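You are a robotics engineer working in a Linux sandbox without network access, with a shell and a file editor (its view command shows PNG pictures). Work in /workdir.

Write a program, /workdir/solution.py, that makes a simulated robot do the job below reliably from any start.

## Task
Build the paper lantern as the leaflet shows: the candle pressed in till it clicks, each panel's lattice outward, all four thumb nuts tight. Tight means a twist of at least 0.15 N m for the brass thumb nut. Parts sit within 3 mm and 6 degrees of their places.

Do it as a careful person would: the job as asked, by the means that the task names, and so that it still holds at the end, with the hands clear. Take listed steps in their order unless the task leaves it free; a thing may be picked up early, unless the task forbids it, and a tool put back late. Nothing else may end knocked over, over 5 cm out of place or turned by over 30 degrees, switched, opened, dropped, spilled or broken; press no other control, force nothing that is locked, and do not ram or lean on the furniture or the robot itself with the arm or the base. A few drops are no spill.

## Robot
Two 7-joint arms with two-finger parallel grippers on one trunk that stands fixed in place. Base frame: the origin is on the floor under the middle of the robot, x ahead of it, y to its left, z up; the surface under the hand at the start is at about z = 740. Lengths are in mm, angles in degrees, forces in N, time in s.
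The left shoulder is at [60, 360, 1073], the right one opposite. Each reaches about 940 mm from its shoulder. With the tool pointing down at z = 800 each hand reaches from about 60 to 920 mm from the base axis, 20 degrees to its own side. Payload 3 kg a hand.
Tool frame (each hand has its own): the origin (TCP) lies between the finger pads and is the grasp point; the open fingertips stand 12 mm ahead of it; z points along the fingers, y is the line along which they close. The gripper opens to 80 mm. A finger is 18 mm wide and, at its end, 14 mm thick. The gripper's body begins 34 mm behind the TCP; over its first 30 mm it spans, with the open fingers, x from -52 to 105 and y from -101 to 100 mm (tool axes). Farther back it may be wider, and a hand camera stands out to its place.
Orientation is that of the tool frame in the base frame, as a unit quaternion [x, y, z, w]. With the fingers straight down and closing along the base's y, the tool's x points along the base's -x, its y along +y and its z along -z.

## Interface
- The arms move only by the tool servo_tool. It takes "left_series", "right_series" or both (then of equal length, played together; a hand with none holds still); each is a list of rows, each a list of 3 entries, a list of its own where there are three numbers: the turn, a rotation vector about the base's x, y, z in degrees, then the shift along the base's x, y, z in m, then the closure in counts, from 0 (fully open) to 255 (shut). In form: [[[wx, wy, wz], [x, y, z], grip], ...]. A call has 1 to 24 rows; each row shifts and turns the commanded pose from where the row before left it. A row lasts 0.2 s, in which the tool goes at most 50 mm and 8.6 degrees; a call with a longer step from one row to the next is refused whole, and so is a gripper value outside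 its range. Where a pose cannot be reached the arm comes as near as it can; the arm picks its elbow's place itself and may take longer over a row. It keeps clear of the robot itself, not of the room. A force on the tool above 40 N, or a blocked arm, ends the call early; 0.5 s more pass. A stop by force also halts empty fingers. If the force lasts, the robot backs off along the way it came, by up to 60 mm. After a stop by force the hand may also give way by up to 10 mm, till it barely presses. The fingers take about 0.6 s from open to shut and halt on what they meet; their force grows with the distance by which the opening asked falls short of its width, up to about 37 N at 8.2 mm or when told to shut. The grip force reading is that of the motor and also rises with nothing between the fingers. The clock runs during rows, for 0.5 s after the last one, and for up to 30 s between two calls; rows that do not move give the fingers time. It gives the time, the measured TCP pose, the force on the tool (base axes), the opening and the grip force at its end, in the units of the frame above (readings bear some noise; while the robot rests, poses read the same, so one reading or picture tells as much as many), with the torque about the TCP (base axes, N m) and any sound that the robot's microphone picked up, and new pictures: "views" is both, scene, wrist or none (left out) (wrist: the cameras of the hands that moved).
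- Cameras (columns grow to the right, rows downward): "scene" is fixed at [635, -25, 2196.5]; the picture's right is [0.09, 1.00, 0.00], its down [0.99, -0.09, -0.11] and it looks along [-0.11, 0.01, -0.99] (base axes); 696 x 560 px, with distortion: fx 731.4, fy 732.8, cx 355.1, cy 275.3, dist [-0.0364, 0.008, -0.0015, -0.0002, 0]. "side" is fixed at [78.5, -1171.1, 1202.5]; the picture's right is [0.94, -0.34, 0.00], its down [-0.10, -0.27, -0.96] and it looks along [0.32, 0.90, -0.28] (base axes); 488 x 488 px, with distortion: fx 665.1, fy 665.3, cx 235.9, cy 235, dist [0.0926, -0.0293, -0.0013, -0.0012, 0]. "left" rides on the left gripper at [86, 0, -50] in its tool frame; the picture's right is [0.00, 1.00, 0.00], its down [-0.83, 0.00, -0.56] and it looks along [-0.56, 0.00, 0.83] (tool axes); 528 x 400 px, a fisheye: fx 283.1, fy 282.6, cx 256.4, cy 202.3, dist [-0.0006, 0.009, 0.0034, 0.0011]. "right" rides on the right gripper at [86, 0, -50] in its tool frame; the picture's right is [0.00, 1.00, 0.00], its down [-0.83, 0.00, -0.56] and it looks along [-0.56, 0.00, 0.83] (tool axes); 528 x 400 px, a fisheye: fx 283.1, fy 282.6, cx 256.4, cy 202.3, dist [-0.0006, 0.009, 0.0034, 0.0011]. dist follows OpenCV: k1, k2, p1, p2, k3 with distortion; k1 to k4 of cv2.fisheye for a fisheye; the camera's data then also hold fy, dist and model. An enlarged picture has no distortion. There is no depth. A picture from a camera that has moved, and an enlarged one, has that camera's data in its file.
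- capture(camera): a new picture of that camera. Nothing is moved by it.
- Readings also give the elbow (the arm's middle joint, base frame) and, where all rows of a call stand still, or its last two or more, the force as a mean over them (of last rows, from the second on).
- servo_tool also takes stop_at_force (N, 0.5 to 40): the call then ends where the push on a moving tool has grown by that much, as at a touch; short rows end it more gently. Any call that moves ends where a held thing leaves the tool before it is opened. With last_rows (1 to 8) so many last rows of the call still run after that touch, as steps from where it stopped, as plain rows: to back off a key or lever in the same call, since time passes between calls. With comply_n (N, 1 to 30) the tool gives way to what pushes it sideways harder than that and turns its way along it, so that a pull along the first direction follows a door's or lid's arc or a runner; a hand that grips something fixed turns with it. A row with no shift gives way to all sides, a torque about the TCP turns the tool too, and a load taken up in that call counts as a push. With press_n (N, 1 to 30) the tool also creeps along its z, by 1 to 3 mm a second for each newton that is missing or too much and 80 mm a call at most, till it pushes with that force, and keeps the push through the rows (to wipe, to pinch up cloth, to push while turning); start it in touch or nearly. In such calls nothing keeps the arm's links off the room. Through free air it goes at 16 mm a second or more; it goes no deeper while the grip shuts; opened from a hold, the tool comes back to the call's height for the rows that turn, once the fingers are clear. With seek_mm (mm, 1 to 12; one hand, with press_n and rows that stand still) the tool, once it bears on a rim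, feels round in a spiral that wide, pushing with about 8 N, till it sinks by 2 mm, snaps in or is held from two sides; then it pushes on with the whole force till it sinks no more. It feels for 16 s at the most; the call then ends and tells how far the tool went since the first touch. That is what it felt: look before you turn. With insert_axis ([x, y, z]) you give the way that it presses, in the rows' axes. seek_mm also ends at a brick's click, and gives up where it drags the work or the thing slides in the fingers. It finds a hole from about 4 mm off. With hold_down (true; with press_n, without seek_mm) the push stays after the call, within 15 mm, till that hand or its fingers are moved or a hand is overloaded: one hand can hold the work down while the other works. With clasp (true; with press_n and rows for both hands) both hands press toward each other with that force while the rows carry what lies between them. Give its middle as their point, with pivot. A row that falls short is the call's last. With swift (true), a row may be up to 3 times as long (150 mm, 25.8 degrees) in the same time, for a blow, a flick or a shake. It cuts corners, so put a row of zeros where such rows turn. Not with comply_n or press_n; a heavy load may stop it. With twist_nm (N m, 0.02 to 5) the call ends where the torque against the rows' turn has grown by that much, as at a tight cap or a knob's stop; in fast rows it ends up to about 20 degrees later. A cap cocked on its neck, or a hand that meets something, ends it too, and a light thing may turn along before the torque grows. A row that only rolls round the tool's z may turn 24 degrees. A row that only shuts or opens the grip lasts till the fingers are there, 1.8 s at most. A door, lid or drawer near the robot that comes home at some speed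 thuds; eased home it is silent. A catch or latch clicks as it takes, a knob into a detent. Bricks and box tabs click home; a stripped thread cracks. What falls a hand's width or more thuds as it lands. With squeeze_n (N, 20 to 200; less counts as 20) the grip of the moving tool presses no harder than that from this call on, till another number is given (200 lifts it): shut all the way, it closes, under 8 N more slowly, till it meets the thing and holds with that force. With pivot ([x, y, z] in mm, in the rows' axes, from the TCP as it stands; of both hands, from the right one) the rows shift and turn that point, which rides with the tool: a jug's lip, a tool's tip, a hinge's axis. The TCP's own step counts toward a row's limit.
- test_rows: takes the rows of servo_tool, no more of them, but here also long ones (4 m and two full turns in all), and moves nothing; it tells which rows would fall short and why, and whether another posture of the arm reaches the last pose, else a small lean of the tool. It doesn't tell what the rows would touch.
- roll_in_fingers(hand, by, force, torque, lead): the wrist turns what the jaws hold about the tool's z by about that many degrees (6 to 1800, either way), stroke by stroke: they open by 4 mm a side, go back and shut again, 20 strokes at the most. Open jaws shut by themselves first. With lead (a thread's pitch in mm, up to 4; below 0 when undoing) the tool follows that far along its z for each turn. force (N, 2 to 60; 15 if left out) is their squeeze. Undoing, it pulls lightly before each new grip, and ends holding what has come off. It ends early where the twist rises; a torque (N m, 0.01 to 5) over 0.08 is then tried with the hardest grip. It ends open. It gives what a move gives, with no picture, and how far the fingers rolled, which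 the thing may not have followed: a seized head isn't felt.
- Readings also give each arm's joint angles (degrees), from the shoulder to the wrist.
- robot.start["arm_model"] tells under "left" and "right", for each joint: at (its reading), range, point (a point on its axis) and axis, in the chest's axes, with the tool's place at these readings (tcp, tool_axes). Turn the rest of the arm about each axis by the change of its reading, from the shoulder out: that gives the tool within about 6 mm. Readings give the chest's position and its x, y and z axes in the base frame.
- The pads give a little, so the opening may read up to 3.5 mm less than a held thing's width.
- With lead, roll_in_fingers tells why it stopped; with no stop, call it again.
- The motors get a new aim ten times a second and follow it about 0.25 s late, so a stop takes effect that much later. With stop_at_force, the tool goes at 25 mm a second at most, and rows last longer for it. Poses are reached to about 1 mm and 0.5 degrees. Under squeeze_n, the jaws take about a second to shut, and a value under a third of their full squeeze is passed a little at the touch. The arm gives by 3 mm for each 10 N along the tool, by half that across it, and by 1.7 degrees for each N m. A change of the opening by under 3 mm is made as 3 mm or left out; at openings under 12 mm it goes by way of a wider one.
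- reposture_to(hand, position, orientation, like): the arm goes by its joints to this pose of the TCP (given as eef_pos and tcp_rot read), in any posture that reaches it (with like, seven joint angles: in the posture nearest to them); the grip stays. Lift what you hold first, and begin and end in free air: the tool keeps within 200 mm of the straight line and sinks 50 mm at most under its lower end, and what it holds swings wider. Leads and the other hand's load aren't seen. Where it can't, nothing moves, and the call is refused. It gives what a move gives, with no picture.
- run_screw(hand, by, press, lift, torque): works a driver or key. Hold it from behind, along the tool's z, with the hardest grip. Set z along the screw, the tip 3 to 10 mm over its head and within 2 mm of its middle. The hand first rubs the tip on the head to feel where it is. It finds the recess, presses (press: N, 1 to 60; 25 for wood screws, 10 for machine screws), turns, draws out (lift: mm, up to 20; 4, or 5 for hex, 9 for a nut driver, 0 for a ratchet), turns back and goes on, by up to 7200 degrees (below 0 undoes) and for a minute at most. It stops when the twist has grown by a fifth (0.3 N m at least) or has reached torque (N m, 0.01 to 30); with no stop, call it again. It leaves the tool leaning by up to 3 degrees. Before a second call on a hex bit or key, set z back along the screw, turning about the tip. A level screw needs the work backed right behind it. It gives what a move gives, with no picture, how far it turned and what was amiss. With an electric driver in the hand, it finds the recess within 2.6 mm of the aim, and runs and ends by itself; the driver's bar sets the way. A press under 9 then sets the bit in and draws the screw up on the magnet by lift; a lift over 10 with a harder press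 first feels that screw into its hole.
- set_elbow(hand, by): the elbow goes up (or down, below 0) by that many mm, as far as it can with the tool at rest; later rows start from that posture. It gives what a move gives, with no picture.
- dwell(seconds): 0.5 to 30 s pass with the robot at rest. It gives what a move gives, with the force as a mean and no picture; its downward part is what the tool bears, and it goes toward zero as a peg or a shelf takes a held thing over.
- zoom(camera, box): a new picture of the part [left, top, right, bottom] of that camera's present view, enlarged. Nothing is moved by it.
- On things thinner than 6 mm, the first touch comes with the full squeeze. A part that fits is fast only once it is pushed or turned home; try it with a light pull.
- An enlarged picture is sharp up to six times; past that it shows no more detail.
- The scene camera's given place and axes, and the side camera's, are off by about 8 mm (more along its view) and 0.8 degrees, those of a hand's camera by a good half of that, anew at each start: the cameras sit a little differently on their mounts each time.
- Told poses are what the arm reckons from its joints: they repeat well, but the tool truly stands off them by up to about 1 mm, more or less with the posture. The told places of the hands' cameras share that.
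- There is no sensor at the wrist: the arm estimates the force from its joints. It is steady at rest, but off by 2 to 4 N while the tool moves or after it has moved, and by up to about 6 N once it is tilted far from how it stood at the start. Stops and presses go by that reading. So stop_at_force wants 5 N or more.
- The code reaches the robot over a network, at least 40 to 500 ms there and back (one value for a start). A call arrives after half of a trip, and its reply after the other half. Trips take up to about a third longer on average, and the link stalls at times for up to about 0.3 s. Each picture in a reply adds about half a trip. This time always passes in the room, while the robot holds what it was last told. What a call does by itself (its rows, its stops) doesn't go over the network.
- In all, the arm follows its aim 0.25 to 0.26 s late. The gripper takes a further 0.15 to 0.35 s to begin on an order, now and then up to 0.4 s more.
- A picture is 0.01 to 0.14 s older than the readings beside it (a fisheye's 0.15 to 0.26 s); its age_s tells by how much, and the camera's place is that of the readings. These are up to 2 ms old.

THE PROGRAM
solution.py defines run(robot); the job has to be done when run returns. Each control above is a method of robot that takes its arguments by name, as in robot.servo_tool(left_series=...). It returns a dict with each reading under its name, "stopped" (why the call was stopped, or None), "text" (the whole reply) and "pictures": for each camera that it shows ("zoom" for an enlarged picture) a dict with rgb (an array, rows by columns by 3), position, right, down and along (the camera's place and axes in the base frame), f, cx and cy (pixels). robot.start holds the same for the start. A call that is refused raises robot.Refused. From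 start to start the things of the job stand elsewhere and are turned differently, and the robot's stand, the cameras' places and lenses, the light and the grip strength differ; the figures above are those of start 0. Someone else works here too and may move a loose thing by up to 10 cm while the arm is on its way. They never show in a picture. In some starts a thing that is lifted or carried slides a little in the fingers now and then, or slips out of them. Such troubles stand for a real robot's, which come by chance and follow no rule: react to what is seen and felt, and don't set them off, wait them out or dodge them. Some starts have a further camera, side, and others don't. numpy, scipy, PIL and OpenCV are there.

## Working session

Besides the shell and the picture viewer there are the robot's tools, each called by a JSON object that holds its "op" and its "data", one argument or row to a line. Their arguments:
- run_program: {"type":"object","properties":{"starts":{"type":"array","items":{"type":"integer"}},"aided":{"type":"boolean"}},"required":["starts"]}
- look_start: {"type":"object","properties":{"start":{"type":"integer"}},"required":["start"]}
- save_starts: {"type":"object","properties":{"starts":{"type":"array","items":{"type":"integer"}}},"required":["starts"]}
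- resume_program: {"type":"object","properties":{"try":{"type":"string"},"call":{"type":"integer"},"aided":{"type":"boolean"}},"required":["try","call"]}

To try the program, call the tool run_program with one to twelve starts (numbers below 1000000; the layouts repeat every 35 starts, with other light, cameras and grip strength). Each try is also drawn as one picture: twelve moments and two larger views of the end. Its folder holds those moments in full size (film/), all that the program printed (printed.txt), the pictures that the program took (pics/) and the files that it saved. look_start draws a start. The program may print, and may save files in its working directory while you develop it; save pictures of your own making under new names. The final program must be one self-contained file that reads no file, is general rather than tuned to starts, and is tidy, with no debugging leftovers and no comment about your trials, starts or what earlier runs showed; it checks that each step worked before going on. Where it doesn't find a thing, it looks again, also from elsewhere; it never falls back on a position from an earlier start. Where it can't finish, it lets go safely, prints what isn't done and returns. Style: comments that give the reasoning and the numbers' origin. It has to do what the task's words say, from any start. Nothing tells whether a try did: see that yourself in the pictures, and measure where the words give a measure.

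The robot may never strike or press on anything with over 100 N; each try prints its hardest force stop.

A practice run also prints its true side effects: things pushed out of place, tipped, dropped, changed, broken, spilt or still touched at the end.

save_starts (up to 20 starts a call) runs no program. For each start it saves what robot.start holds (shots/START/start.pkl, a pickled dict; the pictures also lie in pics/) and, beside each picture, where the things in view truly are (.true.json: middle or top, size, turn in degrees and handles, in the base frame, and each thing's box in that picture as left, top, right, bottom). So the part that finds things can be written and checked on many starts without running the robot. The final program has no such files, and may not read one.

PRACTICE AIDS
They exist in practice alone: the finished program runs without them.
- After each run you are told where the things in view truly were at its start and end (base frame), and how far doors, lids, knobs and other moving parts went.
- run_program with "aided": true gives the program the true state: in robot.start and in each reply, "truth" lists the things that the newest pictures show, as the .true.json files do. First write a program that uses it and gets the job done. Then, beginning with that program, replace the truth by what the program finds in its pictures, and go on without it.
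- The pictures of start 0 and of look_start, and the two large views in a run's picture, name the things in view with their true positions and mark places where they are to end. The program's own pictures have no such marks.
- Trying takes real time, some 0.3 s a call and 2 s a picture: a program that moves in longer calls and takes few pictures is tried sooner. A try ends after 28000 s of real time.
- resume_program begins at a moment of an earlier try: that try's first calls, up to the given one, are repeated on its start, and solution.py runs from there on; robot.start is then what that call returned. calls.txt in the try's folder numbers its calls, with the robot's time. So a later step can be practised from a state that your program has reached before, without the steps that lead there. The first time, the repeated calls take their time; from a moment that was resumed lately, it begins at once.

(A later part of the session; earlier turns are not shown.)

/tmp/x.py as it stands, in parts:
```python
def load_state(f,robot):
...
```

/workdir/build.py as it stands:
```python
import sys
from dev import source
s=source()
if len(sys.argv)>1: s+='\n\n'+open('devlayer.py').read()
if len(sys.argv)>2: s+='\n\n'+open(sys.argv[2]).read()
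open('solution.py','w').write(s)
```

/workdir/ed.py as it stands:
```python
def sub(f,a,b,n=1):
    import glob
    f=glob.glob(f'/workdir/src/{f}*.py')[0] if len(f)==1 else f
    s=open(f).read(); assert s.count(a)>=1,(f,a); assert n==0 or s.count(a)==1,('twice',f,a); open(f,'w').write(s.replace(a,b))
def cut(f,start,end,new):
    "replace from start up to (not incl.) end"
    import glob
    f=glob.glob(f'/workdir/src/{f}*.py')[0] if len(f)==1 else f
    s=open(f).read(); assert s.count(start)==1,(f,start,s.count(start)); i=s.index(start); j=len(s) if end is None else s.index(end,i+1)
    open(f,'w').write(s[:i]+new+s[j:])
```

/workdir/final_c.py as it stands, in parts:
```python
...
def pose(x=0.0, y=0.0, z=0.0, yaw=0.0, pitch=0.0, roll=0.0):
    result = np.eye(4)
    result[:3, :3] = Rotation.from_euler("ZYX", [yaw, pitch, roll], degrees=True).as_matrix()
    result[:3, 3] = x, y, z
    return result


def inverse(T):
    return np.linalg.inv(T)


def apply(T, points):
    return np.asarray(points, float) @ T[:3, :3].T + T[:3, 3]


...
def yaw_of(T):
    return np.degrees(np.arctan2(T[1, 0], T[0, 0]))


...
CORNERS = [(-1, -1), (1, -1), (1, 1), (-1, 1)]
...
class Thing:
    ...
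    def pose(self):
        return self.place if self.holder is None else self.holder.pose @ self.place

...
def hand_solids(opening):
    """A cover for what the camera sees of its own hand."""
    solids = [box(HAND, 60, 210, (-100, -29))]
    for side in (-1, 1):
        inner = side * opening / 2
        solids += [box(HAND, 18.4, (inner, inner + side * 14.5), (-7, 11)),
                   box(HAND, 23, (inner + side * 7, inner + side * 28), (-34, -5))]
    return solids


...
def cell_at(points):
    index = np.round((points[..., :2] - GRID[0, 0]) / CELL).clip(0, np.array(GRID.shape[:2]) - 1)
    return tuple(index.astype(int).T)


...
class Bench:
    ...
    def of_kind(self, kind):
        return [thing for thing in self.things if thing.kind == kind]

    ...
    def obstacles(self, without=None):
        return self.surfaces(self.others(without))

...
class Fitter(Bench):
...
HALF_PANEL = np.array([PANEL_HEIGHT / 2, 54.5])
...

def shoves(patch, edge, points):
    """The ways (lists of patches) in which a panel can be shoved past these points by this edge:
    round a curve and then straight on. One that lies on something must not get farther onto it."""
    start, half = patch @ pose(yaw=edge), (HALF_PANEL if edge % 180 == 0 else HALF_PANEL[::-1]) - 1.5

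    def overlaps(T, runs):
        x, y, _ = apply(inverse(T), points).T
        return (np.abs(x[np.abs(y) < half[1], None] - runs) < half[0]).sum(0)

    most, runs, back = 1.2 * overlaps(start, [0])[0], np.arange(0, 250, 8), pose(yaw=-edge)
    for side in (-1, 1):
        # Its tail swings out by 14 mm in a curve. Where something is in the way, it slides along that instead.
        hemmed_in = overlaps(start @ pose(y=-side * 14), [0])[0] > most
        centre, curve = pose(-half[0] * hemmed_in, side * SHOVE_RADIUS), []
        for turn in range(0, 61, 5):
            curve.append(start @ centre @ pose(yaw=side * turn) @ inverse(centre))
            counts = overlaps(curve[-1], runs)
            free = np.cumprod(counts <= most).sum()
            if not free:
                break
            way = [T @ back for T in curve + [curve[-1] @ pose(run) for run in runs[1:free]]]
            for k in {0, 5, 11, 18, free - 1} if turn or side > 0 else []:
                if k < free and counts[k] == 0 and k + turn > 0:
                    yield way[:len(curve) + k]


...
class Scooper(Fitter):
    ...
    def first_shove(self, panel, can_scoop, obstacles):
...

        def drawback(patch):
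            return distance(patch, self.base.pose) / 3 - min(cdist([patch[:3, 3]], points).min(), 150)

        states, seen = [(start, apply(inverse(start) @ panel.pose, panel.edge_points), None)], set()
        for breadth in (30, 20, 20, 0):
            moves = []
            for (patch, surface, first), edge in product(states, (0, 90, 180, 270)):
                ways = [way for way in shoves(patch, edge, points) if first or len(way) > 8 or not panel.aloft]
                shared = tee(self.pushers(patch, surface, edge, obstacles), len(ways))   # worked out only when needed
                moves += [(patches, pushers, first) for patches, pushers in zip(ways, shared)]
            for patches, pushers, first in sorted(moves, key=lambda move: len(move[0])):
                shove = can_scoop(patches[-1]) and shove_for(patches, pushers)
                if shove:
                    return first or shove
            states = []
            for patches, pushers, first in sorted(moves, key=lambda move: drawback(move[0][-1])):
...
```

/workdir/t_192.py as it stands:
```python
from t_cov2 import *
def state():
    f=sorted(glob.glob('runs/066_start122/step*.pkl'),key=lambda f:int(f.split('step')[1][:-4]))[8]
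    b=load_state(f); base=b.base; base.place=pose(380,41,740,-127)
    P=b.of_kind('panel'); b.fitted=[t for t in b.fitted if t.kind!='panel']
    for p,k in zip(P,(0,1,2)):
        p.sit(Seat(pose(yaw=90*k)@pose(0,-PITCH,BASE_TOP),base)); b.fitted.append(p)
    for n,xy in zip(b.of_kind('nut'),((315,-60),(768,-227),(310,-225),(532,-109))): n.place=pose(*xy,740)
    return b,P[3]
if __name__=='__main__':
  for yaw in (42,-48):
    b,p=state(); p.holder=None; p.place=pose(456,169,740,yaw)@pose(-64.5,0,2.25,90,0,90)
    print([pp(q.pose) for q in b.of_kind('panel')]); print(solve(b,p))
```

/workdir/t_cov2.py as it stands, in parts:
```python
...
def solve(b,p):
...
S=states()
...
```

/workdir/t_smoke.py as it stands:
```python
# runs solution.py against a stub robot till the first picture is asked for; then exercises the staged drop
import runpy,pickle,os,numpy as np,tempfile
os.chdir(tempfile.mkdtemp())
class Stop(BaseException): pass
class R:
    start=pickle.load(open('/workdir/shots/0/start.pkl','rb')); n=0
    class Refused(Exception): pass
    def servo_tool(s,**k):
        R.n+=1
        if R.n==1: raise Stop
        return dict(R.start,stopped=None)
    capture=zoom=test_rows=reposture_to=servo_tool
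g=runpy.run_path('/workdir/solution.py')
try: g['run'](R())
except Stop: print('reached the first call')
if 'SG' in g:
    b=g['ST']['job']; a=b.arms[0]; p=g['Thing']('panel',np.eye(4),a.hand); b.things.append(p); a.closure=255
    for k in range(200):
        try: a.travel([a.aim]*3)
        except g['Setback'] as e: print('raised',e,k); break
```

```bash
cd /workdir && cat > t_skew.py <<'E'
# offline: panels that have met a side of the lantern askew
from t_cov2 import *
def skewed(k):
    rng=np.random.default_rng(1000+k); b=load_state(S[rng.integers(len(S))]); st=b.of_kind('panel stand')[0]
    P=[q for q in b.of_kind('panel') if q.holder is st]; p=P[0]; p.holder=None; p.place=pose(); others=b.obstacles(p)
    for _ in range(3000):
        T=b.base.pose@pose(yaw=90*rng.integers(4))@pose(rng.uniform(140,165),rng.uniform(-35,35),0,rng.choice([-1,1])*rng.uniform(4,22))
        l=apply(inverse(T),others); ins=lambda m:((abs(l[:,0])<64.5+m)&(abs(l[:,1])<54.5)).any()
        if not ins(0) and ins(4) and T[0,3]>b.base.pose[0,3]-30 and b.table[cell_at(apply(T,[(*HALF_PANEL*q,0) for q in CORNERS]))].all(): break
    p.place=T@pose(-64.5,0,2.25,90,0,90); r,_,H=solve(b,p); return f'{k}:{r}{H}'
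if __name__=='__main__':
    from multiprocessing import Pool
    print(*Pool(2).map(skewed,range(16),1))
E
export OMP_NUM_THREADS=1; echo before; timeout 200 python3 t_skew.py 2>/dev/null
python3 - <<'E'
from ed import *
sub('h','''def shoves(patch, edge, points):
    """The ways (lists of patches) in which a panel can be shoved past these points by this edge:
    round a curve and then straight on. One that lies on something must not get farther onto it."""
''','''def squaring(patch, base):
    """The way (a list of patches) on which a panel that meets the lantern askew, with the short edge
    ahead, turns flush about the point where they meet; empty if a shove would not turn it so."""
    outline = apply(inverse(patch) @ base.pose, base.solids[0].edge_points)
    x, y, _ = min(outline, key=lambda point: point[0] + 1e3 * (abs(point[1]) > HALF_PANEL[1]))
    skew = (yaw_of(base.pose) - yaw_of(patch) + 45) % 90 - 45
    if abs(y) > HALF_PANEL[1] or not -3 < x - HALF_PANEL[0] < 20 or y * skew < 0 or abs(skew) > 30:
        return []
    return [patch @ pose(x, y, 0, turn) @ pose(-HALF_PANEL[0], -y) for turn in np.linspace(0, skew, 8)]


def shoves(patch, edge, points, base):
    """The ways in which a panel can be shoved past these points by this edge: flush with the lantern, or
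    round a curve and then straight on. One that lies on something must not get farther onto it."""
''')
sub('h','''    for side in (-1, 1):
        # Its tail''','''    flush = squaring(start, base) if edge % 180 == 0 else []
    if flush and not any(overlaps(T, [-1])[0] for T in flush):
        yield [T @ back for T in flush]
    for side in (-1, 1):
        # Its tail''')
sub('h','shoves(patch, edge, points) if first','shoves(patch, edge, points, self.base) if first')
E
echo after; timeout 200 python3 t_skew.py 2>/dev/null; python3 t_192.py 2>/dev/null | grep -v "^\["
```

```text
before
0:-1ooo 1:1oDs! 2:1oooDs! 3:1ooDs! 4:-1oooF 5:1ss! 6:1Ds! 7:1ooDs! 8:-1 9:1oooDs! 10:-1ooo 11:1oooDs! 12:1ooDs! 13:1ss! 14:1Dss! 15:1oooDs!
after
0:-1ooo 1:1oDs! 2:1s! 3:1ooDs! 4:1s! 5:1s! 6:1s! 7:1oos! 8:1s! 9:1oooDs! 10:-1ooo 11:1oooDs! 12:1ooDs! 13:1s! 14:1Dss! 15:1s!
(1, [], 's!')
(1, [], 'ssss!')
```

```bash
cd /workdir && for s in 183 186 190 184; do echo == $s; awk '$1>60 && $1<230' runs/080_start$s/calls.txt | awk '{c=substr($4,1,1); if(c=="z")c="Z"; if(c=="t")printf "\n%s %ss ",$1,$2; if(c=="s") printf "%.0f.", $2-p; else printf "%s",c; p=$2}'; echo; done; grep -h "force on the tool passed" runs/07[24]_start*/log.txt runs/06[679]_start*/log.txt | cut -c1-120 | head; grep -B3 -h "force on the tool passed" runs/072_start*/log.txt runs/06[679]_start*/log.txt | grep -v "^--" | cut -c1-140 | head -30
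```

```text
== 183
137.Z3.Z3.Z3.Z3.Z23.2.
73 174.9s t1.5.Z
77 181.4s t1.3.c2.2.2.c3.1.3.1.3.Z3.Z3.Z3.Z3.Z3.Z6.1.4.Z3.Z3.Z3.Z3.Z6.2.r5.Z6.
119 269.9s t1.5.2.Z2.2.2.2.Z4.Z1.1.1.2.2.2.3.Z3.Z1.1.3.1.2.6.2.r1.4.Z2.2.2.2.
156 342.3s t1.3.Z
160 348.1s t1.2.2.1.2.Z4.Z1.3.Z1.1.1.1.1.3.1.2.Z2.4.r
184 387.2s t1.5.Z
188 394.5s t1.2.2.1.2.Z4.Z1.3.Z1.1.1.1.1.1.3.1.2.Z2.
211 424.5s t1.3.Z5.
216 433.6s t1.5.Z2.2.1.2.Z5.Z1.3.Z
== 186
Z2.Z3.Z3.Z3.Z3.Z6.2.r3.Z3.Z3.Z3.Z3.Z6.2.Z
88 177.1s t1.3.Z2.2.2.2.Z2.1.3.1.2.3.1.Z
105 202.0s t1.3.Z2.1.2.2.2.Z6.2.Z1.1.1.1.3.1.2.2.5.Z2.3.2.2.4.r
134 256.6s t1.4.Z
138 263.1s t1.4.Z2.2.1.2.Z5.Z1.3.Z1.1.1.1.3.1.2.Z2.
161 295.0s t1.4.Z2.2.1.2.Z4.Z1.3.Z1.3.1.2.Z2.
181 323.1s t1.3.Z
185 327.5s t1.2.2.1.2.Z2.1.3.c3.c3.c8.Z3.Z3.Z
206 364.6s t1.2.Z2.2.1.2.c5.1.3.1.3.1.2.3.
223 392.6s t1.3.Z2.2.1.
== 190
122.Z3.Z3.Z3.Z6.1.4.Z3.Z3.Z3.Z3.Z6.2.r3.Z
86 173.2s t1.3.Z2.2.2.2.Z3.1.3.1.2.3.3.r2.Z
105 205.9s t1.5.Z5.c2.Z
113 220.4s t1.5.Z2.2.2.2.Z6.2.Z1.2.2.2.3.Z3.Z1.1.1.1.1.1.3.2.2.2.5.Z2.3.2.2.
149 283.1s t1.3.Z
153 289.1s t1.2.Z2.Z3.2.1.2.Z4.Z1.3.Z1.1.1.3.1.2.Z2.
177 320.0s t1.3.Z2.2.1.2.Z4.Z1.2.Z1.1.1.1.3.1.2.Z2.
200 350.2s t1.4.Z2.Z
206 356.8s t1.1.Z2.Z3.1.1.2.1.2.Z5.Z1.3.Z1.1.1.1.1.1.
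== 184
145.Z4.Z4.Z4.Z4.Z6.2.r4.Z4.Z4.Z4.Z4.Z6.2.r4.Z6.
90 222.4s t1.6.2.Z2.2.2.2.Z3.1.3.1.2.3.5.4.Z5.
110 270.7s t1.6.1.Z2.2.2.2.Z6.Z2.1.1.1.1.1.3.1.2.3.6.Z2.3.2.2.4.r
140 339.5s t1.5.Z2.2.2.2.Z5.Z2.3.Z2.1.3.1.2.Z2.5.
162 382.9s t2.5.Z
166 390.9s t1.2.2.2.2.Z4.Z2.3.Z2.1.3.2.2.Z2.
185 422.4s t1.3.Z
189 428.3s t1.2.Z5.
194 437.2s t1.6.Z2.2.2.2.Z5.Z2.3.Z2.1.1.3.2.2.Z2.Z4.Z11.
220 493.0s t1.4.Z2.2.2.2.Z4.
  50    121     touch stopped in row 8 ( stopped in row 8 (right hand): the force on the tool passed its limit at 40 N (
 141    341     STOP stopped in row 11 (right hand): the force on the tool passed its limit at 40 N (the readings are fr
  46    112   > grasp  right base(534.4 -129.0 740.0|-50.2 0.0 0.0) grip(0.0 0.0 42.5|-60.0 0.0 180.0)c0.0
  48    117     steer 2 miss [ 0.37  0.43 -0.3 ] lag [ 0.98 -1.13 -0.1 ] q7 -35.3 -44 stretch 444
  49    117     fit 1 base:0.94 | base(0.7 -0.2 -0.4|-0.1 0.0 0.0) 
  50    121     touch stopped in row 8 ( stopped in row 8 (right hand): the force on the tool passed its limit at 40 N (the readings are fro
 135    327   > press_candle  right candle(433.4 -83.7 772.5|115.1 0.0 0.0)
 139    336     fit 1 candle:0.98 base:0.68 | base(-1.9 0.2 1.0|-0.1 0.0 0.0) candle(-0.5 0.9 1.0|-0.1 0.1 0.4) 
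 140    338     steer 1 miss [-0.15  0.77 -0.1 ] lag [0.22 0.42 0.26] q7 -22.4 0 stretch 376
 141    341     STOP stopped in row 11 (right hand): the force on the tool passed its limit at 40 N (the readings are from after the stop); 
```

```bash
cd /workdir && python3 build.py && python3 t_smoke.py && python3 t_unused.py && diff final_c.py solution.py; cp solution.py final_d.py; rm -rf src_ctx20; cp -r src src_ctx20; OMP_NUM_THREADS=1 timeout 150 python3 t_cov2.py 0 12 2>&1 | tail -3
```

```text
reached the first call
unused []
taking unused locals {'grip', 'thing'}
undefined set()
longest 137
2344,2345c2344,2356
< def shoves(patch, edge, points):
<     """The ways (lists of patches) in which a panel can be shoved past these points by this edge:
---
> def squaring(patch, base):
>     """The way (a list of patches) on which a panel that meets the lantern askew, with the short edge
>     ahead, turns flush about the point where they meet; empty if a shove would not turn it so."""
>     outline = apply(inverse(patch) @ base.pose, base.solids[0].edge_points)
>     x, y, _ = min(outline, key=lambda point: point[0] + 1e3 * (abs(point[1]) > HALF_PANEL[1]))
>     skew = (yaw_of(base.pose) - yaw_of(patch) + 45) % 90 - 45
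>     if abs(y) > HALF_PANEL[1] or not -3 < x - HALF_PANEL[0] < 20 or y * skew < 0 or abs(skew) > 30:
>         return []
>     return [patch @ pose(x, y, 0, turn) @ pose(-HALF_PANEL[0], -y) for turn in np.linspace(0, skew, 8)]
> 
> 
> def shoves(patch, edge, points, base):
>     """The ways in which a panel can be shoved past these points by this edge: flush with the lantern, or
2353a2365,2367
>     flush = squaring(start, base) if edge % 180 == 0 else []
>     if flush and not any(overlaps(T, [-1])[0] for T in flush):
>         yield [T @ back for T in flush]
2439c2453
<                 ways = [way for way in shoves(patch, edge, points) if first or len(way) > 8 or not panel.aloft]
---
>                 ways = [way for way in shoves(patch, edge, points, self.base) if first or len(way) > 8 or not panel.aloft]
1:1s!/n1/0s 0:1ss!/n4/4s 3:1s!/n4/0s 4:1s!/n4/0s 5:1ss!/n2/3s 2:1Dss!/n1/8s 7:1s!/n2/0s 6:1sss!/n4/14s 9:1s!/n3/0s 8:1sss!/n1/12s 11:1sss!/n3/10s 10:1Dooss!/n3/24s 
leaning (array([1]), array([6]))
flat (array([1]), array([6]))
```

{"op": "run_program", "data": {
  "starts": [192,193,194,195,196,197,198,199,200,201,202,203]
}}

```text
start 192: the program ran to its end; ended at 784 s after 340 calls; force stops 0; side effects: lantern panel0 on the floor; picture: runs/082_start192/film.png
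truly, at the start (base frame, mm): lantern base middle [684.0, 74.0, 760.0], turned -92.0 degrees; lantern post middle [601.0, -70.0, 835.0], turned 10.0 degrees; paper panel middle [642.0, 247.0, 812.0], turned -79.0 degrees; lantern post middle [611.0, -129.0, 835.0], turned -80.0 degrees; paper panel middle [686.0, 255.0, 812.0], turned -79.0 degrees; lantern post middle [670.0, -119.0, 835.0], turned 100.0 degrees; paper panel middle [721.0, 262.0, 812.0], turned -79.0 degrees; lantern post middle [660.0, -59.0, 835.0], turned -170.0 degrees; paper panel middle [765.0, 270.0, 812.0], turned -79.0 degrees; lantern top frame middle [682.0, 504.0, 747.0], turned 40.0 degrees; candle middle [738.0, -315.0, 758.0], turned 5.0 degrees; brass thumb nut middle [492.0, 77.0, 748.0], turned -169.0 degrees; brass thumb nut middle [768.0, -227.0, 748.0], turned -59.0 degrees; brass thumb nut middle [552.0, 85.0, 748.0], turned 107.0 degrees; brass thumb nut middle [532.0, -109.0, 748.0], turned -163.0 degrees; post stand middle [635.0, -94.0, 754.0], turned -80.0 degrees
truly, at the end (base frame, mm): lantern base middle [421.0, -185.0, 760.0], turned -56.0 degrees; lantern post middle [337.0, -168.0, 837.0], turned -56.0 degrees; paper panel middle [566.0, -31.0, 2.0], turned 29.0 degrees; lantern post middle [438.0, -102.0, 837.0], turned -146.0 degrees; paper panel middle [686.0, 255.0, 812.0], turned -80.0 degrees; lantern post middle [404.0, -268.0, 837.0], turned 34.0 degrees; paper panel middle [721.0, 262.0, 812.0], turned -79.0 degrees; lantern post middle [504.0, -202.0, 837.0], turned 124.0 degrees; paper panel middle [387.0, -135.0, 834.0], turned -147.0 degrees; lantern top frame middle [682.0, 504.0, 747.0], turned 40.0 degrees; candle middle [421.0, -185.0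, 800.0], turned -56.0 degrees; brass thumb nut middle [492.0, 77.0, 748.0], turned -169.0 degrees; brass thumb nut middle [768.0, -227.0, 748.0], turned -59.0 degrees; brass thumb nut middle [552.0, 85.0, 748.0], turned 107.0 degrees; brass thumb nut middle [315.0, 104.0, 748.0], turned -129.0 degrees
Setback: the panel has slipped from the fingers
Giving up: the panel that has fallen is not to be seen
Not done, left to fit: 3 of 4 panels, 1 of 1 top frame, 4 of 4 thumb nuts

start 193: the program ran to its end; ended at 1823 s after 640 calls; force stops 0; side effects: none; picture: runs/082_start193/film.png
truly, at the start (base frame, mm): lantern base middle [712.0, 142.0, 760.0], turned -86.0 degrees; lantern post middle [728.0, -30.0, 835.0], turned 4.0 degrees; paper panel middle [628.0, 391.0, 812.0], turned -112.0 degrees; lantern post middle [732.0, -90.0, 835.0], turned -86.0 degrees; paper panel middle [669.0, 374.0, 812.0], turned -112.0 degrees; lantern post middle [792.0, -86.0, 835.0], turned 94.0 degrees; paper panel middle [702.0, 361.0, 812.0], turned -112.0 degrees; lantern post middle [788.0, -26.0, 835.0], turned -176.0 degrees; paper panel middle [743.0, 344.0, 812.0], turned -112.0 degrees; lantern top frame middle [632.0, 618.0, 747.0], turned 117.0 degrees; candle middle [903.0, -153.0, 758.0], turned 52.0 degrees; brass thumb nut middle [532.0, 70.0, 748.0], turned -42.0 degrees; brass thumb nut middle [533.0, -35.0, 748.0], turned -102.0 degrees; brass thumb nut middle [653.0, -60.0, 748.0], turned -175.0 degrees; brass thumb nut middle [834.0, -150.0, 748.0], turned -119.0 degrees; panel stand middle [685.0, 368.0, 753.0], turned -112.0 degrees
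truly, at the end (base frame, mm): lantern base middle [429.0, 155.0, 760.0], turned -120.0 degrees; lantern post middle [347.0, 132.0, 837.0], turned -34.0 degrees; paper panel middle [458.0, 206.0, 835.0], turned 151.0 degrees; lantern post middle [451.0, 73.0, 837.0], turned 57.0 degrees; paper panel middle [481.0, 125.0, 835.0], turned 61.0 degrees; lantern post middle [510.0, 177.0, 838.0], turned 147.0 degrees; paper panel middle [399.0, 103.0, 835.0], turned -29.0 degrees; lantern post middle [406.0, 236.0, 837.0], turned -124.0 degrees; paper panel middle [376.0, 184.0, 835.0], turned -119.0 degrees; lantern top frame middle [429.0, 155.0, 907.0], turned 61.0 degrees; candle middle [429.0, 155.0, 800.0], turned 160.0 degrees; brass thumb nut middle [451.0, 73.0, 923.0], turned -97.0 degrees; brass thumb nut middle [510.0, 177.0, 923.0], turned -149.0 degrees; brass thumb nut middle [346.0, 132.0, 922.0], turned -118.0 degrees; brass thumb nut middle [406.0, 236.0, 923.0], turned -53.0 degrees
The lantern is built.

start 194: the program ran to its end; ended at 1865 s after 648 calls; force stops 0; side effects: none; picture: runs/082_start194/film.png
truly, at the start (base frame, mm): lantern base middle [775.0, 4.0, 760.0], turned -170.0 degrees; lantern post middle [760.0, -135.0, 835.0], turned -2.0 degrees; paper panel middle [654.0, 212.0, 812.0], turned -86.0 degrees; lantern post middle [758.0, -195.0, 835.0], turned -92.0 degrees; paper panel middle [699.0, 215.0, 812.0], turned -86.0 degrees; lantern post middle [818.0, -197.0, 835.0], turned 88.0 degrees; paper panel middle [734.0, 218.0, 812.0], turned -86.0 degrees; lantern post middle [820.0, -137.0, 835.0], turned 178.0 degrees; paper panel middle [778.0, 221.0, 812.0], turned -86.0 degrees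; lantern top frame middle [578.0, 433.0, 747.0], turned 98.0 degrees; candle middle [579.0, -358.0, 758.0], turned -38.0 degrees; brass thumb nut middle [698.0, -158.0, 748.0], turned -146.0 degrees; brass thumb nut middle [752.0, -270.0, 748.0], turned -60.0 degrees; brass thumb nut middle [505.0, 93.0, 748.0], turned -124.0 degrees; brass thumb nut middle [552.0, -239.0, 748.0], turned 154.0 degrees; post stand middle [789.0, -166.0, 754.0], turned -92.0 degrees
truly, at the end (base frame, mm): lantern base middle [451.0, -84.0, 760.0], turned -140.0 degrees; lantern post middle [443.0, -168.0, 837.0], turned 36.0 degrees; paper panel middle [404.0, -122.0, 834.0], turned -50.0 degrees; lantern post middle [366.0, -76.0, 837.0], turned -54.0 degrees; paper panel middle [489.0, -130.0, 834.0], turned 40.0 degrees; lantern post middle [535.0, -92.0, 837.0], turned 125.0 degrees; paper panel middle [497.0, -46.0, 834.0], turned 131.0 degrees; lantern post middle [459.0, 0.0, 837.0], turned -144.0 degrees; paper panel middle [413.0, -38.0, 834.0], turned -140.0 degrees; lantern top frame middle [451.0, -83.0, 907.0], turned 40.0 degrees; candle middle [451.0, -84.0, 800.0], turned -36.0 degrees; brass thumb nut middle [459.0, 0.0, 922.0], turned -137.0 degrees; brass thumb nut middle [366.0, -76.0, 922.0], turned -47.0 degrees; brass thumb nut middle [535.0, -92.0, 922.0], turned -121.0 degrees; brass thumb nut middle [443.0, -168.0, 922.0], turned 178.0 degrees
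Setback: the nut did not lie in the fingers as it should
The lantern is built.

start 195: the program ran to its end; ended at 1807 s after 646 calls; force stops 0; side effects: none; picture: runs/082_start195/film.png
truly, at the start (base frame, mm): lantern base middle [535.0, -128.0, 760.0], turned -49.0 degrees; lantern post middle [769.0, -129.0, 835.0], turned -10.0 degrees; paper panel middle [729.0, 50.0, 812.0], turned -70.0 degrees; lantern post middle [759.0, -188.0, 835.0], turned -100.0 degrees; paper panel middle [771.0, 65.0, 812.0], turned -70.0 degrees; lantern post middle [818.0, -199.0, 835.0], turned 80.0 degrees; paper panel middle [805.0, 78.0, 812.0], turned -70.0 degrees; lantern post middle [828.0, -140.0, 835.0], turned 170.0 degrees; paper panel middle [846.0, 93.0, 812.0], turned -70.0 degrees; lantern top frame middle [662.0, 293.0, 747.0], turned -147.0 degrees; candle middle [691.0, -364.0, 758.0], turned 108.0 degrees; brass thumb nut middle [883.0, -395.0, 748.0], turned 2.0 degrees; brass thumb nut middle [487.0, -335.0, 748.0], turned -162.0 degrees; brass thumb nut middle [722.0, -266.0, 748.0], turned -153.0 degrees; brass thumb nut middle [830.0, -277.0, 748.0], turned -3.0 degrees; post stand middle [794.0, -164.0, 754.0], turned -100.0 degrees
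truly, at the end (base frame, mm): lantern base middle [509.0, -95.0, 760.0], turned -46.0 degrees; lantern post middle [424.0, -94.0, 837.0], turned -50.0 degrees; paper panel middle [466.0, -137.0, 834.0], turned -45.0 degrees; lantern post middle [508.0, -180.0, 837.0], turned 41.0 degrees; paper panel middle [551.0, -138.0, 834.0], turned 45.0 degrees; lantern post middle [594.0, -96.0, 837.0], turned 130.0 degrees; paper panel middle [552.0, -53.0, 834.0], turned 135.0 degrees; lantern post middle [510.0, -10.0, 837.0], turned -140.0 degrees; paper panel middle [467.0, -52.0, 834.0], turned -135.0 degrees; lantern top frame middle [510.0, -95.0, 907.0], turned 135.0 degrees; candle middle [509.0, -95.0, 800.0], turned 149.0 degrees; brass thumb nut middle [594.0, -97.0, 922.0], turned 67.0 degrees; brass thumb nut middle [508.0, -180.0, 922.0], turned 177.0 degrees; brass thumb nut middle [510.0, -10.0, 922.0], turned -99.0 degrees; brass thumb nut middle [424.0, -94.0, 922.0], turned 53.0 degrees
Setback: the nut has slipped from the fingers
The lantern is built.

start 196: the program ran to its end; ended at 1548 s after 603 calls; force stops 0; side effects: none; picture: runs/082_start196/film.png
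truly, at the start (base frame, mm): lantern base middle [553.0, 6.0, 760.0], turned 5.0 degrees; lantern post middle [712.0, -58.0, 835.0], turned 22.0 degrees; paper panel middle [660.0, 202.0, 812.0], turned -98.0 degrees; lantern post middle [734.0, -114.0, 835.0], turned -68.0 degrees; paper panel middle [704.0, 196.0, 812.0], turned -98.0 degrees; lantern post middle [790.0, -91.0, 835.0], turned 112.0 degrees; paper panel middle [739.0, 192.0, 812.0], turned -98.0 degrees; lantern post middle [767.0, -36.0, 835.0], turned -158.0 degrees; paper panel middle [783.0, 186.0, 812.0], turned -98.0 degrees; lantern top frame middle [668.0, 401.0, 747.0], turned 145.0 degrees; candle middle [746.0, -244.0, 758.0], turned -170.0 degrees; brass thumb nut middle [639.0, -172.0, 748.0], turned -49.0 degrees; brass thumb nut middle [672.0, -377.0, 748.0], turned 176.0 degrees; brass thumb nut middle [487.0, -332.0, 748.0], turned 13.0 degrees; brass thumb nut middle [545.0, -108.0, 748.0], turned -107.0 degrees; panel stand middle [721.0, 194.0, 753.0], turned -98.0 degrees
truly, at the end (base frame, mm): lantern base middle [469.0, 58.0, 760.0], turned -37.0 degrees; lantern post middle [481.0, -26.0, 837.0], turned 49.0 degrees; paper panel middle [433.0, 10.0, 834.0], turned -36.0 degrees; lantern post middle [385.0, 46.0, 837.0], turned -41.0 degrees; paper panel middle [517.0, 22.0, 834.0], turned 53.0 degrees; lantern post middle [553.0, 70.0, 837.0], turned 139.0 degrees; paper panel middle [505.0, 106.0, 834.0], turned 144.0 degrees; lantern post middle [457.0, 142.0, 837.0], turned -131.0 degrees; paper panel middle [421.0, 94.0, 834.0], turned -126.0 degrees; lantern top frame middle [470.0, 58.0, 907.0], turned 143.0 degrees; candle middle [469.0, 58.0, 800.0],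 turned -57.0 degrees; brass thumb nut middle [481.0, -26.0, 922.0], turned -105.0 degrees; brass thumb nut middle [457.0, 142.0, 922.0], turned -138.0 degrees; brass thumb nut middle [385.0, 46.0, 922.0], turned 75.0 degrees; brass thumb nut middle [553.0, 70.0, 922.0], turned -169.0 degrees
The lantern is built.

start 197: the program ran to its end; ended at 1842 s after 706 calls; force stops 0; side effects: none; picture: runs/082_start197/film.png
truly, at the start (base frame, mm): lantern base middle [526.0, 4.0, 760.0], turned 76.0 degrees; lantern post middle [663.0, -131.0, 835.0], turned 11.0 degrees; paper panel middle [511.0, 205.0, 812.0], turned -76.0 degrees; lantern post middle [675.0, -190.0, 835.0], turned -79.0 degrees; paper panel middle [554.0, 216.0, 812.0], turned -76.0 degrees; lantern post middle [734.0, -178.0, 835.0], turned 101.0 degrees; paper panel middle [589.0, 224.0, 812.0], turned -76.0 degrees; lantern post middle [722.0, -119.0, 835.0], turned -169.0 degrees; paper panel middle [632.0, 235.0, 812.0], turned -76.0 degrees; lantern top frame middle [583.0, 440.0, 747.0], turned 95.0 degrees; candle middle [668.0, -3.0, 758.0], turned -123.0 degrees; brass thumb nut middle [809.0, -347.0, 748.0], turned -95.0 degrees; brass thumb nut middle [471.0, -203.0, 748.0], turned -15.0 degrees; brass thumb nut middle [527.0, -263.0, 748.0], turned 15.0 degrees; brass thumb nut middle [693.0, -268.0, 748.0], turned -45.0 degrees; panel stand middle [571.0, 220.0, 753.0], turned -76.0 degrees
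truly, at the end (base frame, mm): lantern base middle [423.0, -20.0, 760.0], turned 43.0 degrees; lantern post middle [338.0, -18.0, 837.0], turned -50.0 degrees; paper panel middle [379.0, -62.0, 834.0], turned -46.0 degrees; lantern post middle [421.0, -105.0, 837.0], turned 39.0 degrees; paper panel middle [466.0, 21.0, 834.0], turned 134.0 degrees; lantern post middle [425.0, 64.0, 837.0], turned -141.0 degrees; paper panel middle [464.0, -64.0, 834.0], turned 44.0 degrees; lantern post middle [508.0, -23.0, 837.0], turned 129.0 degrees; paper panel middle [382.0, 23.0, 834.0], turned -136.0 degrees; lantern top frame middle [423.0, -19.0, 907.0], turned 43.0 degrees; candle middle [423.0, -20.0, 800.0], turned -67.0 degrees; brass thumb nut middle [508.0, -23.0, 922.0], turned -54.0 degrees; brass thumb nut middle [421.0, -105.0, 922.0], turned -85.0 degrees; brass thumb nut middle [338.0, -18.0, 922.0], turned 55.0 degrees; brass thumb nut middle [425.0, 64.0, 922.0], turned -10.0 degrees
Setback: the panel has slipped from the fingers
Setback: the frame has slipped from the fingers
The lantern is built.

start 198: the program ran to its end; ended at 1519 s after 624 calls; force stops 0; side effects: none; picture: runs/082_start198/film.png
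truly, at the start (base frame, mm): lantern base middle [748.0, 47.0, 760.0], turned 102.0 degrees; lantern post middle [763.0, -118.0, 835.0], turned 14.0 degrees; paper panel middle [624.0, 221.0, 812.0], turned -75.0 degrees; lantern post middle [777.0, -177.0, 835.0], turned -76.0 degrees; paper panel middle [667.0, 232.0, 812.0], turned -75.0 degrees; lantern post middle [836.0, -163.0, 835.0], turned 104.0 degrees; paper panel middle [702.0, 241.0, 812.0], turned -75.0 degrees; lantern post middle [822.0, -104.0, 835.0], turned -166.0 degrees; paper panel middle [745.0, 253.0, 812.0], turned -75.0 degrees; lantern top frame middle [657.0, 459.0, 747.0], turned -84.0 degrees; candle middle [553.0, -117.0, 758.0], turned -24.0 degrees; brass thumb nut middle [553.0, -178.0, 748.0], turned 7.0 degrees; brass thumb nut middle [663.0, -154.0, 748.0], turned 26.0 degrees; brass thumb nut middle [512.0, -11.0, 748.0], turned -128.0 degrees; brass thumb nut middle [738.0, -267.0, 748.0], turned 81.0 degrees; panel stand middle [684.0, 237.0, 753.0], turned -75.0 degrees
truly, at the end (base frame, mm): lantern base middle [430.0, 152.0, 760.0], turned 61.0 degrees; lantern post middle [454.0, 71.0, 837.0], turned 56.0 degrees; paper panel middle [460.0, 205.0, 834.0], turned 151.0 degrees; lantern post middle [348.0, 130.0, 837.0], turned -33.0 degrees; paper panel middle [483.0, 123.0, 834.0], turned 62.0 degrees; lantern post middle [512.0, 175.0, 837.0], turned 146.0 degrees; paper panel middle [401.0, 100.0, 834.0], turned -29.0 degrees; lantern post middle [408.0, 234.0, 837.0], turned -123.0 degrees; paper panel middle [378.0, 182.0, 834.0], turned -119.0 degrees; lantern top frame middle [430.0, 154.0, 907.0], turned -119.0 degrees; candle middle [430.0, 152.0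, 800.0], turned -15.0 degrees; brass thumb nut middle [348.0, 130.0, 922.0], turned -37.0 degrees; brass thumb nut middle [407.0, 234.0, 922.0], turned 90.0 degrees; brass thumb nut middle [454.0, 71.0, 923.0], turned 169.0 degrees; brass thumb nut middle [512.0, 175.0, 923.0], turned 150.0 degrees
Setback: the frame is no longer where it was measured
The lantern is built.

start 199: the program ran to its end; ended at 1456 s after 602 calls; force stops 0; side effects: none; picture: runs/082_start199/film.png
truly, at the start (base frame, mm): lantern base middle [520.0, -20.0, 760.0], turned -155.0 degrees; lantern post middle [708.0, -141.0, 835.0], turned -1.0 degrees; paper panel middle [679.0, 125.0, 812.0], turned -88.0 degrees; lantern post middle [707.0, -201.0, 835.0], turned -91.0 degrees; paper panel middle [723.0, 126.0, 812.0], turned -88.0 degrees; lantern post middle [767.0, -202.0, 835.0], turned 89.0 degrees; paper panel middle [759.0, 127.0, 812.0], turned -88.0 degrees; lantern post middle [768.0, -142.0, 835.0], turned 179.0 degrees; paper panel middle [803.0, 129.0, 812.0], turned -88.0 degrees; lantern top frame middle [705.0, 346.0, 747.0], turned 30.0 degrees; candle middle [621.0, -273.0, 758.0], turned -13.0 degrees; brass thumb nut middle [430.0, -338.0, 748.0], turned 112.0 degrees; brass thumb nut middle [495.0, -159.0, 748.0], turned -121.0 degrees; brass thumb nut middle [686.0, -265.0, 748.0], turned 67.0 degrees; brass thumb nut middle [672.0, -392.0, 748.0], turned -115.0 degrees; post stand middle [737.0, -172.0, 754.0], turned -91.0 degrees
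truly, at the end (base frame, mm): lantern base middle [484.0, 20.0, 760.0], turned -129.0 degrees; lantern post middle [492.0, -64.0, 837.0], turned 46.0 degrees; paper panel middle [437.0, 58.0, 834.0], turned -129.0 degrees; lantern post middle [399.0, 12.0, 837.0], turned -44.0 degrees; paper panel middle [530.0, -17.0, 834.0], turned 52.0 degrees; lantern post middle [568.0, 29.0, 837.0], turned 137.0 degrees; paper panel middle [522.0, 67.0, 834.0], turned 141.0 degrees; lantern post middle [476.0, 105.0, 837.0], turned -133.0 degrees; paper panel middle [446.0, -26.0, 834.0], turned -39.0 degrees; lantern top frame middle [485.0, 20.0, 907.0], turned -39.0 degrees; candle middle [484.0, 20.0, 800.0], turned 155.0 degrees; brass thumb nut middle [475.0, 105.0, 922.0], turned 149.0 degrees; brass thumb nut middle [492.0, -64.0, 923.0], turned -87.0 degrees; brass thumb nut middle [399.0, 12.0, 922.0], turned 96.0 degrees; brass thumb nut middle [568.0, 29.0, 923.0], turned -93.0 degrees
Setback: the candle has been moved
The lantern is built.

start 200: the program ran to its end; ended at 1654 s after 645 calls; force stops 0; side effects: none; picture: runs/082_start200/film.png
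truly, at the start (base frame, mm): lantern base middle [714.0, -30.0, 760.0], turned 92.0 degrees; lantern post middle [786.0, -188.0, 835.0], turned 6.0 degrees; paper panel middle [644.0, 151.0, 812.0], turned -59.0 degrees; lantern post middle [792.0, -248.0, 835.0], turned -84.0 degrees; paper panel middle [682.0, 174.0, 812.0], turned -59.0 degrees; lantern post middle [852.0, -242.0, 835.0], turned 96.0 degrees; paper panel middle [712.0, 193.0, 812.0], turned -59.0 degrees; lantern post middle [846.0, -182.0, 835.0], turned -174.0 degrees; paper panel middle [750.0, 216.0, 812.0], turned -59.0 degrees; lantern top frame middle [783.0, 381.0, 747.0], turned 90.0 degrees; candle middle [840.0, -101.0, 758.0], turned -167.0 degrees; brass thumb nut middle [544.0, -256.0, 748.0], turned 176.0 degrees; brass thumb nut middle [661.0, -382.0, 748.0], turned 65.0 degrees; brass thumb nut middle [786.0, -362.0, 748.0], turned 31.0 degrees; brass thumb nut middle [510.0, -93.0, 748.0], turned 40.0 degrees; panel stand middle [697.0, 183.0, 753.0], turned -59.0 degrees
truly, at the end (base frame, mm): lantern base middle [456.0, 84.0, 760.0], turned 54.0 degrees; lantern post middle [470.0, 0.0, 837.0], turned 50.0 degrees; paper panel middle [421.0, 35.0, 834.0], turned -35.0 degrees; lantern post middle [373.0, 70.0, 837.0], turned -40.0 degrees; paper panel middle [505.0, 49.0, 834.0], turned 55.0 degrees; lantern post middle [540.0, 98.0, 837.0], turned 140.0 degrees; paper panel middle [491.0, 133.0, 834.0], turned 145.0 degrees; lantern post middle [442.0, 168.0, 837.0], turned -129.0 degrees; paper panel middle [408.0, 119.0, 834.0], turned -125.0 degrees; lantern top frame middle [457.0, 84.0, 907.0], turned 54.0 degrees; candle middle [456.0, 84.0, 800.0], turned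 -107.0 degrees; brass thumb nut middle [373.0, 70.0, 922.0], turned 126.0 degrees; brass thumb nut middle [442.0, 168.0, 922.0], turned 125.0 degrees; brass thumb nut middle [540.0, 98.0, 923.0], turned 88.0 degrees; brass thumb nut middle [470.0, 0.0, 923.0], turned -30.0 degrees
The lantern is built.

start 201: the program ran to its end; ended at 2090 s after 927 calls; force stops 0; side effects: none; picture: runs/082_start201/film.png
truly, at the start (base frame, mm): lantern base middle [713.0, -16.0, 760.0], turned 101.0 degrees; lantern post middle [590.0, -170.0, 835.0], turned -18.0 degrees; paper panel middle [523.0, 162.0, 812.0], turned -63.0 degrees; lantern post middle [571.0, -227.0, 835.0], turned -108.0 degrees; paper panel middle [563.0, 182.0, 812.0], turned -63.0 degrees; lantern post middle [628.0, -246.0, 835.0], turned 72.0 degrees; paper panel middle [595.0, 198.0, 812.0], turned -63.0 degrees; lantern post middle [647.0, -189.0, 835.0], turned 162.0 degrees; paper panel middle [634.0, 218.0, 812.0], turned -63.0 degrees; lantern top frame middle [687.0, 430.0, 747.0], turned -172.0 degrees; candle middle [700.0, -333.0, 758.0], turned -97.0 degrees; brass thumb nut middle [494.0, -228.0, 748.0], turned 165.0 degrees; brass thumb nut middle [574.0, -383.0, 748.0], turned -142.0 degrees; brass thumb nut middle [746.0, -134.0, 748.0], turned -167.0 degrees; brass thumb nut middle [477.0, -52.0, 748.0], turned -171.0 degrees; post stand middle [609.0, -208.0, 754.0], turned -108.0 degrees
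truly, at the end (base frame, mm): lantern base middle [425.0, -56.0, 760.0], turned 127.0 degrees; lantern post middle [341.0, -44.0, 837.0], turned -57.0 degrees; paper panel middle [377.0, -92.0, 835.0], turned -53.0 degrees; lantern post middle [437.0, 28.0, 837.0], turned -148.0 degrees; paper panel middle [389.0, -8.0, 834.0], turned -143.0 degrees; lantern post middle [412.0, -140.0, 837.0], turned 33.0 degrees; paper panel middle [460.0, -105.0, 835.0], turned 37.0 degrees; lantern post middle [508.0, -68.0, 837.0], turned 122.0 degrees; paper panel middle [473.0, -20.0, 834.0], turned -53.0 degrees; lantern top frame middle [424.0, -56.0, 907.0], turned 127.0 degrees; candle middle [425.0, -56.0, 800.0], turned -157.0 degrees; brass thumb nut middle [508.0, -68.0, 922.0], turned -178.0 degrees; brass thumb nut middle [412.0, -140.0, 922.0], turned -128.0 degrees; brass thumb nut middle [341.0, -44.0, 922.0], turned -140.0 degrees; brass thumb nut middle [437.0, 28.0, 922.0], turned -142.0 degrees
Setback: the candle has been moved
Setback: the panel has slipped from the fingers
Setback: the left arm was stopped on its way: stopped in row 5 (left hand): the held thing left the tool; the commanded pose is now the measured one
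The lantern is built.

start 202: the program ran to its end; ended at 1748 s after 642 calls; force stops 0; side effects: none; picture: runs/082_start202/film.png
truly, at the start (base frame, mm): lantern base middle [775.0, 94.0, 760.0], turned 66.0 degrees; lantern post middle [763.0, -54.0, 835.0], turned 6.0 degrees; paper panel middle [713.0, 283.0, 812.0], turned -87.0 degrees; lantern post middle [769.0, -114.0, 835.0], turned -84.0 degrees; paper panel middle [758.0, 285.0, 812.0], turned -87.0 degrees; lantern post middle [829.0, -108.0, 835.0], turned 96.0 degrees; paper panel middle [793.0, 287.0, 812.0], turned -87.0 degrees; lantern post middle [823.0, -48.0, 835.0], turned -174.0 degrees; paper panel middle [838.0, 289.0, 812.0], turned -87.0 degrees; lantern top frame middle [714.0, 502.0, 747.0], turned -148.0 degrees; candle middle [606.0, 242.0, 758.0], turned 74.0 degrees; brass thumb nut middle [630.0, -80.0, 748.0], turned 177.0 degrees; brass thumb nut middle [581.0, -80.0, 748.0], turned 102.0 degrees; brass thumb nut middle [715.0, -195.0, 748.0], turned 98.0 degrees; brass thumb nut middle [604.0, 67.0, 748.0], turned 88.0 degrees; panel stand middle [775.0, 286.0, 753.0], turned -87.0 degrees
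truly, at the end (base frame, mm): lantern base middle [470.0, 84.0, 760.0], turned 56.0 degrees; lantern post middle [486.0, 1.0, 837.0], turned 53.0 degrees; paper panel middle [437.0, 34.0, 834.0], turned -33.0 degrees; lantern post middle [387.0, 67.0, 837.0], turned -38.0 degrees; paper panel middle [520.0, 51.0, 834.0], turned 57.0 degrees; lantern post middle [553.0, 100.0, 837.0], turned 142.0 degrees; paper panel middle [503.0, 134.0, 834.0], turned 147.0 degrees; lantern post middle [453.0, 167.0, 837.0], turned -127.0 degrees; paper panel middle [420.0, 117.0, 834.0], turned -123.0 degrees; lantern top frame middle [470.0, 84.0, 907.0], turned 147.0 degrees; candle middle [470.0, 84.0, 800.0], turned 57.0 degrees; brass thumb nut middle [387.0, 67.0, 922.0], turned -123.0 degrees; brass thumb nut middle [553.0, 100.0, 922.0], turned 55.0 degrees; brass thumb nut middle [453.0, 167.0, 922.0], turned 173.0 degrees; brass thumb nut middle [486.0, 1.0, 922.0], turned 35.0 degrees
The lantern is built.

start 203: the program ran to its end; ended at 1642 s after 652 calls; force stops 0; side effects: none; picture: runs/082_start203/film.png
truly, at the start (base frame, mm): lantern base middle [617.0, -43.0, 760.0], turned -13.0 degrees; lantern post middle [758.0, -160.0, 835.0], turned 6.0 degrees; paper panel middle [665.0, 128.0, 812.0], turned -52.0 degrees; lantern post middle [764.0, -220.0, 835.0], turned -84.0 degrees; paper panel middle [700.0, 155.0, 812.0], turned -52.0 degrees; lantern post middle [823.0, -214.0, 835.0], turned 96.0 degrees; paper panel middle [728.0, 177.0, 812.0], turned -52.0 degrees; lantern post middle [817.0, -154.0, 835.0], turned -174.0 degrees; paper panel middle [763.0, 205.0, 812.0], turned -52.0 degrees; lantern top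 frame middle [751.0, 424.0, 747.0], turned -174.0 degrees; candle middle [659.0, -254.0, 758.0], turned 143.0 degrees; brass thumb nut middle [885.0, -249.0, 748.0], turned -13.0 degrees; brass thumb nut middle [888.0, -67.0, 748.0], turned -129.0 degrees; brass thumb nut middle [523.0, -444.0, 748.0], turned -159.0 degrees; brass thumb nut middle [701.0, -332.0, 748.0], turned -165.0 degrees; panel stand middle [714.0, 166.0, 753.0], turned -52.0 degrees
truly, at the end (base frame, mm): lantern base middle [494.0, 18.0, 760.0], turned -39.0 degrees; lantern post middle [503.0, -66.0, 837.0], turned 47.0 degrees; paper panel middle [456.0, -29.0, 834.0], turned -38.0 degrees; lantern post middle [410.0, 9.0, 837.0], turned -43.0 degrees; paper panel middle [541.0, -20.0, 834.0], turned 52.0 degrees; lantern post middle [578.0, 27.0, 837.0], turned 137.0 degrees; paper panel middle [531.0, 65.0, 834.0], turned 142.0 degrees; lantern post middle [485.0, 103.0, 837.0], turned -133.0 degrees; paper panel middle [448.0, 56.0, 834.0], turned -128.0 degrees; lantern top frame middle [495.0, 18.0, 907.0], turned 141.0 degrees; candle middle [494.0, 18.0, 800.0], turned -45.0 degrees; brass thumb nut middle [578.0, 27.0, 922.0], turned -82.0 degrees; brass thumb nut middle [503.0, -66.0, 922.0], turned 164.0 degrees; brass thumb nut middle [485.0, 103.0, 922.0], turned -96.0 degrees; brass thumb nut middle [410.0, 9.0, 922.0], turned -92.0 degrees
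The lantern is built.
```

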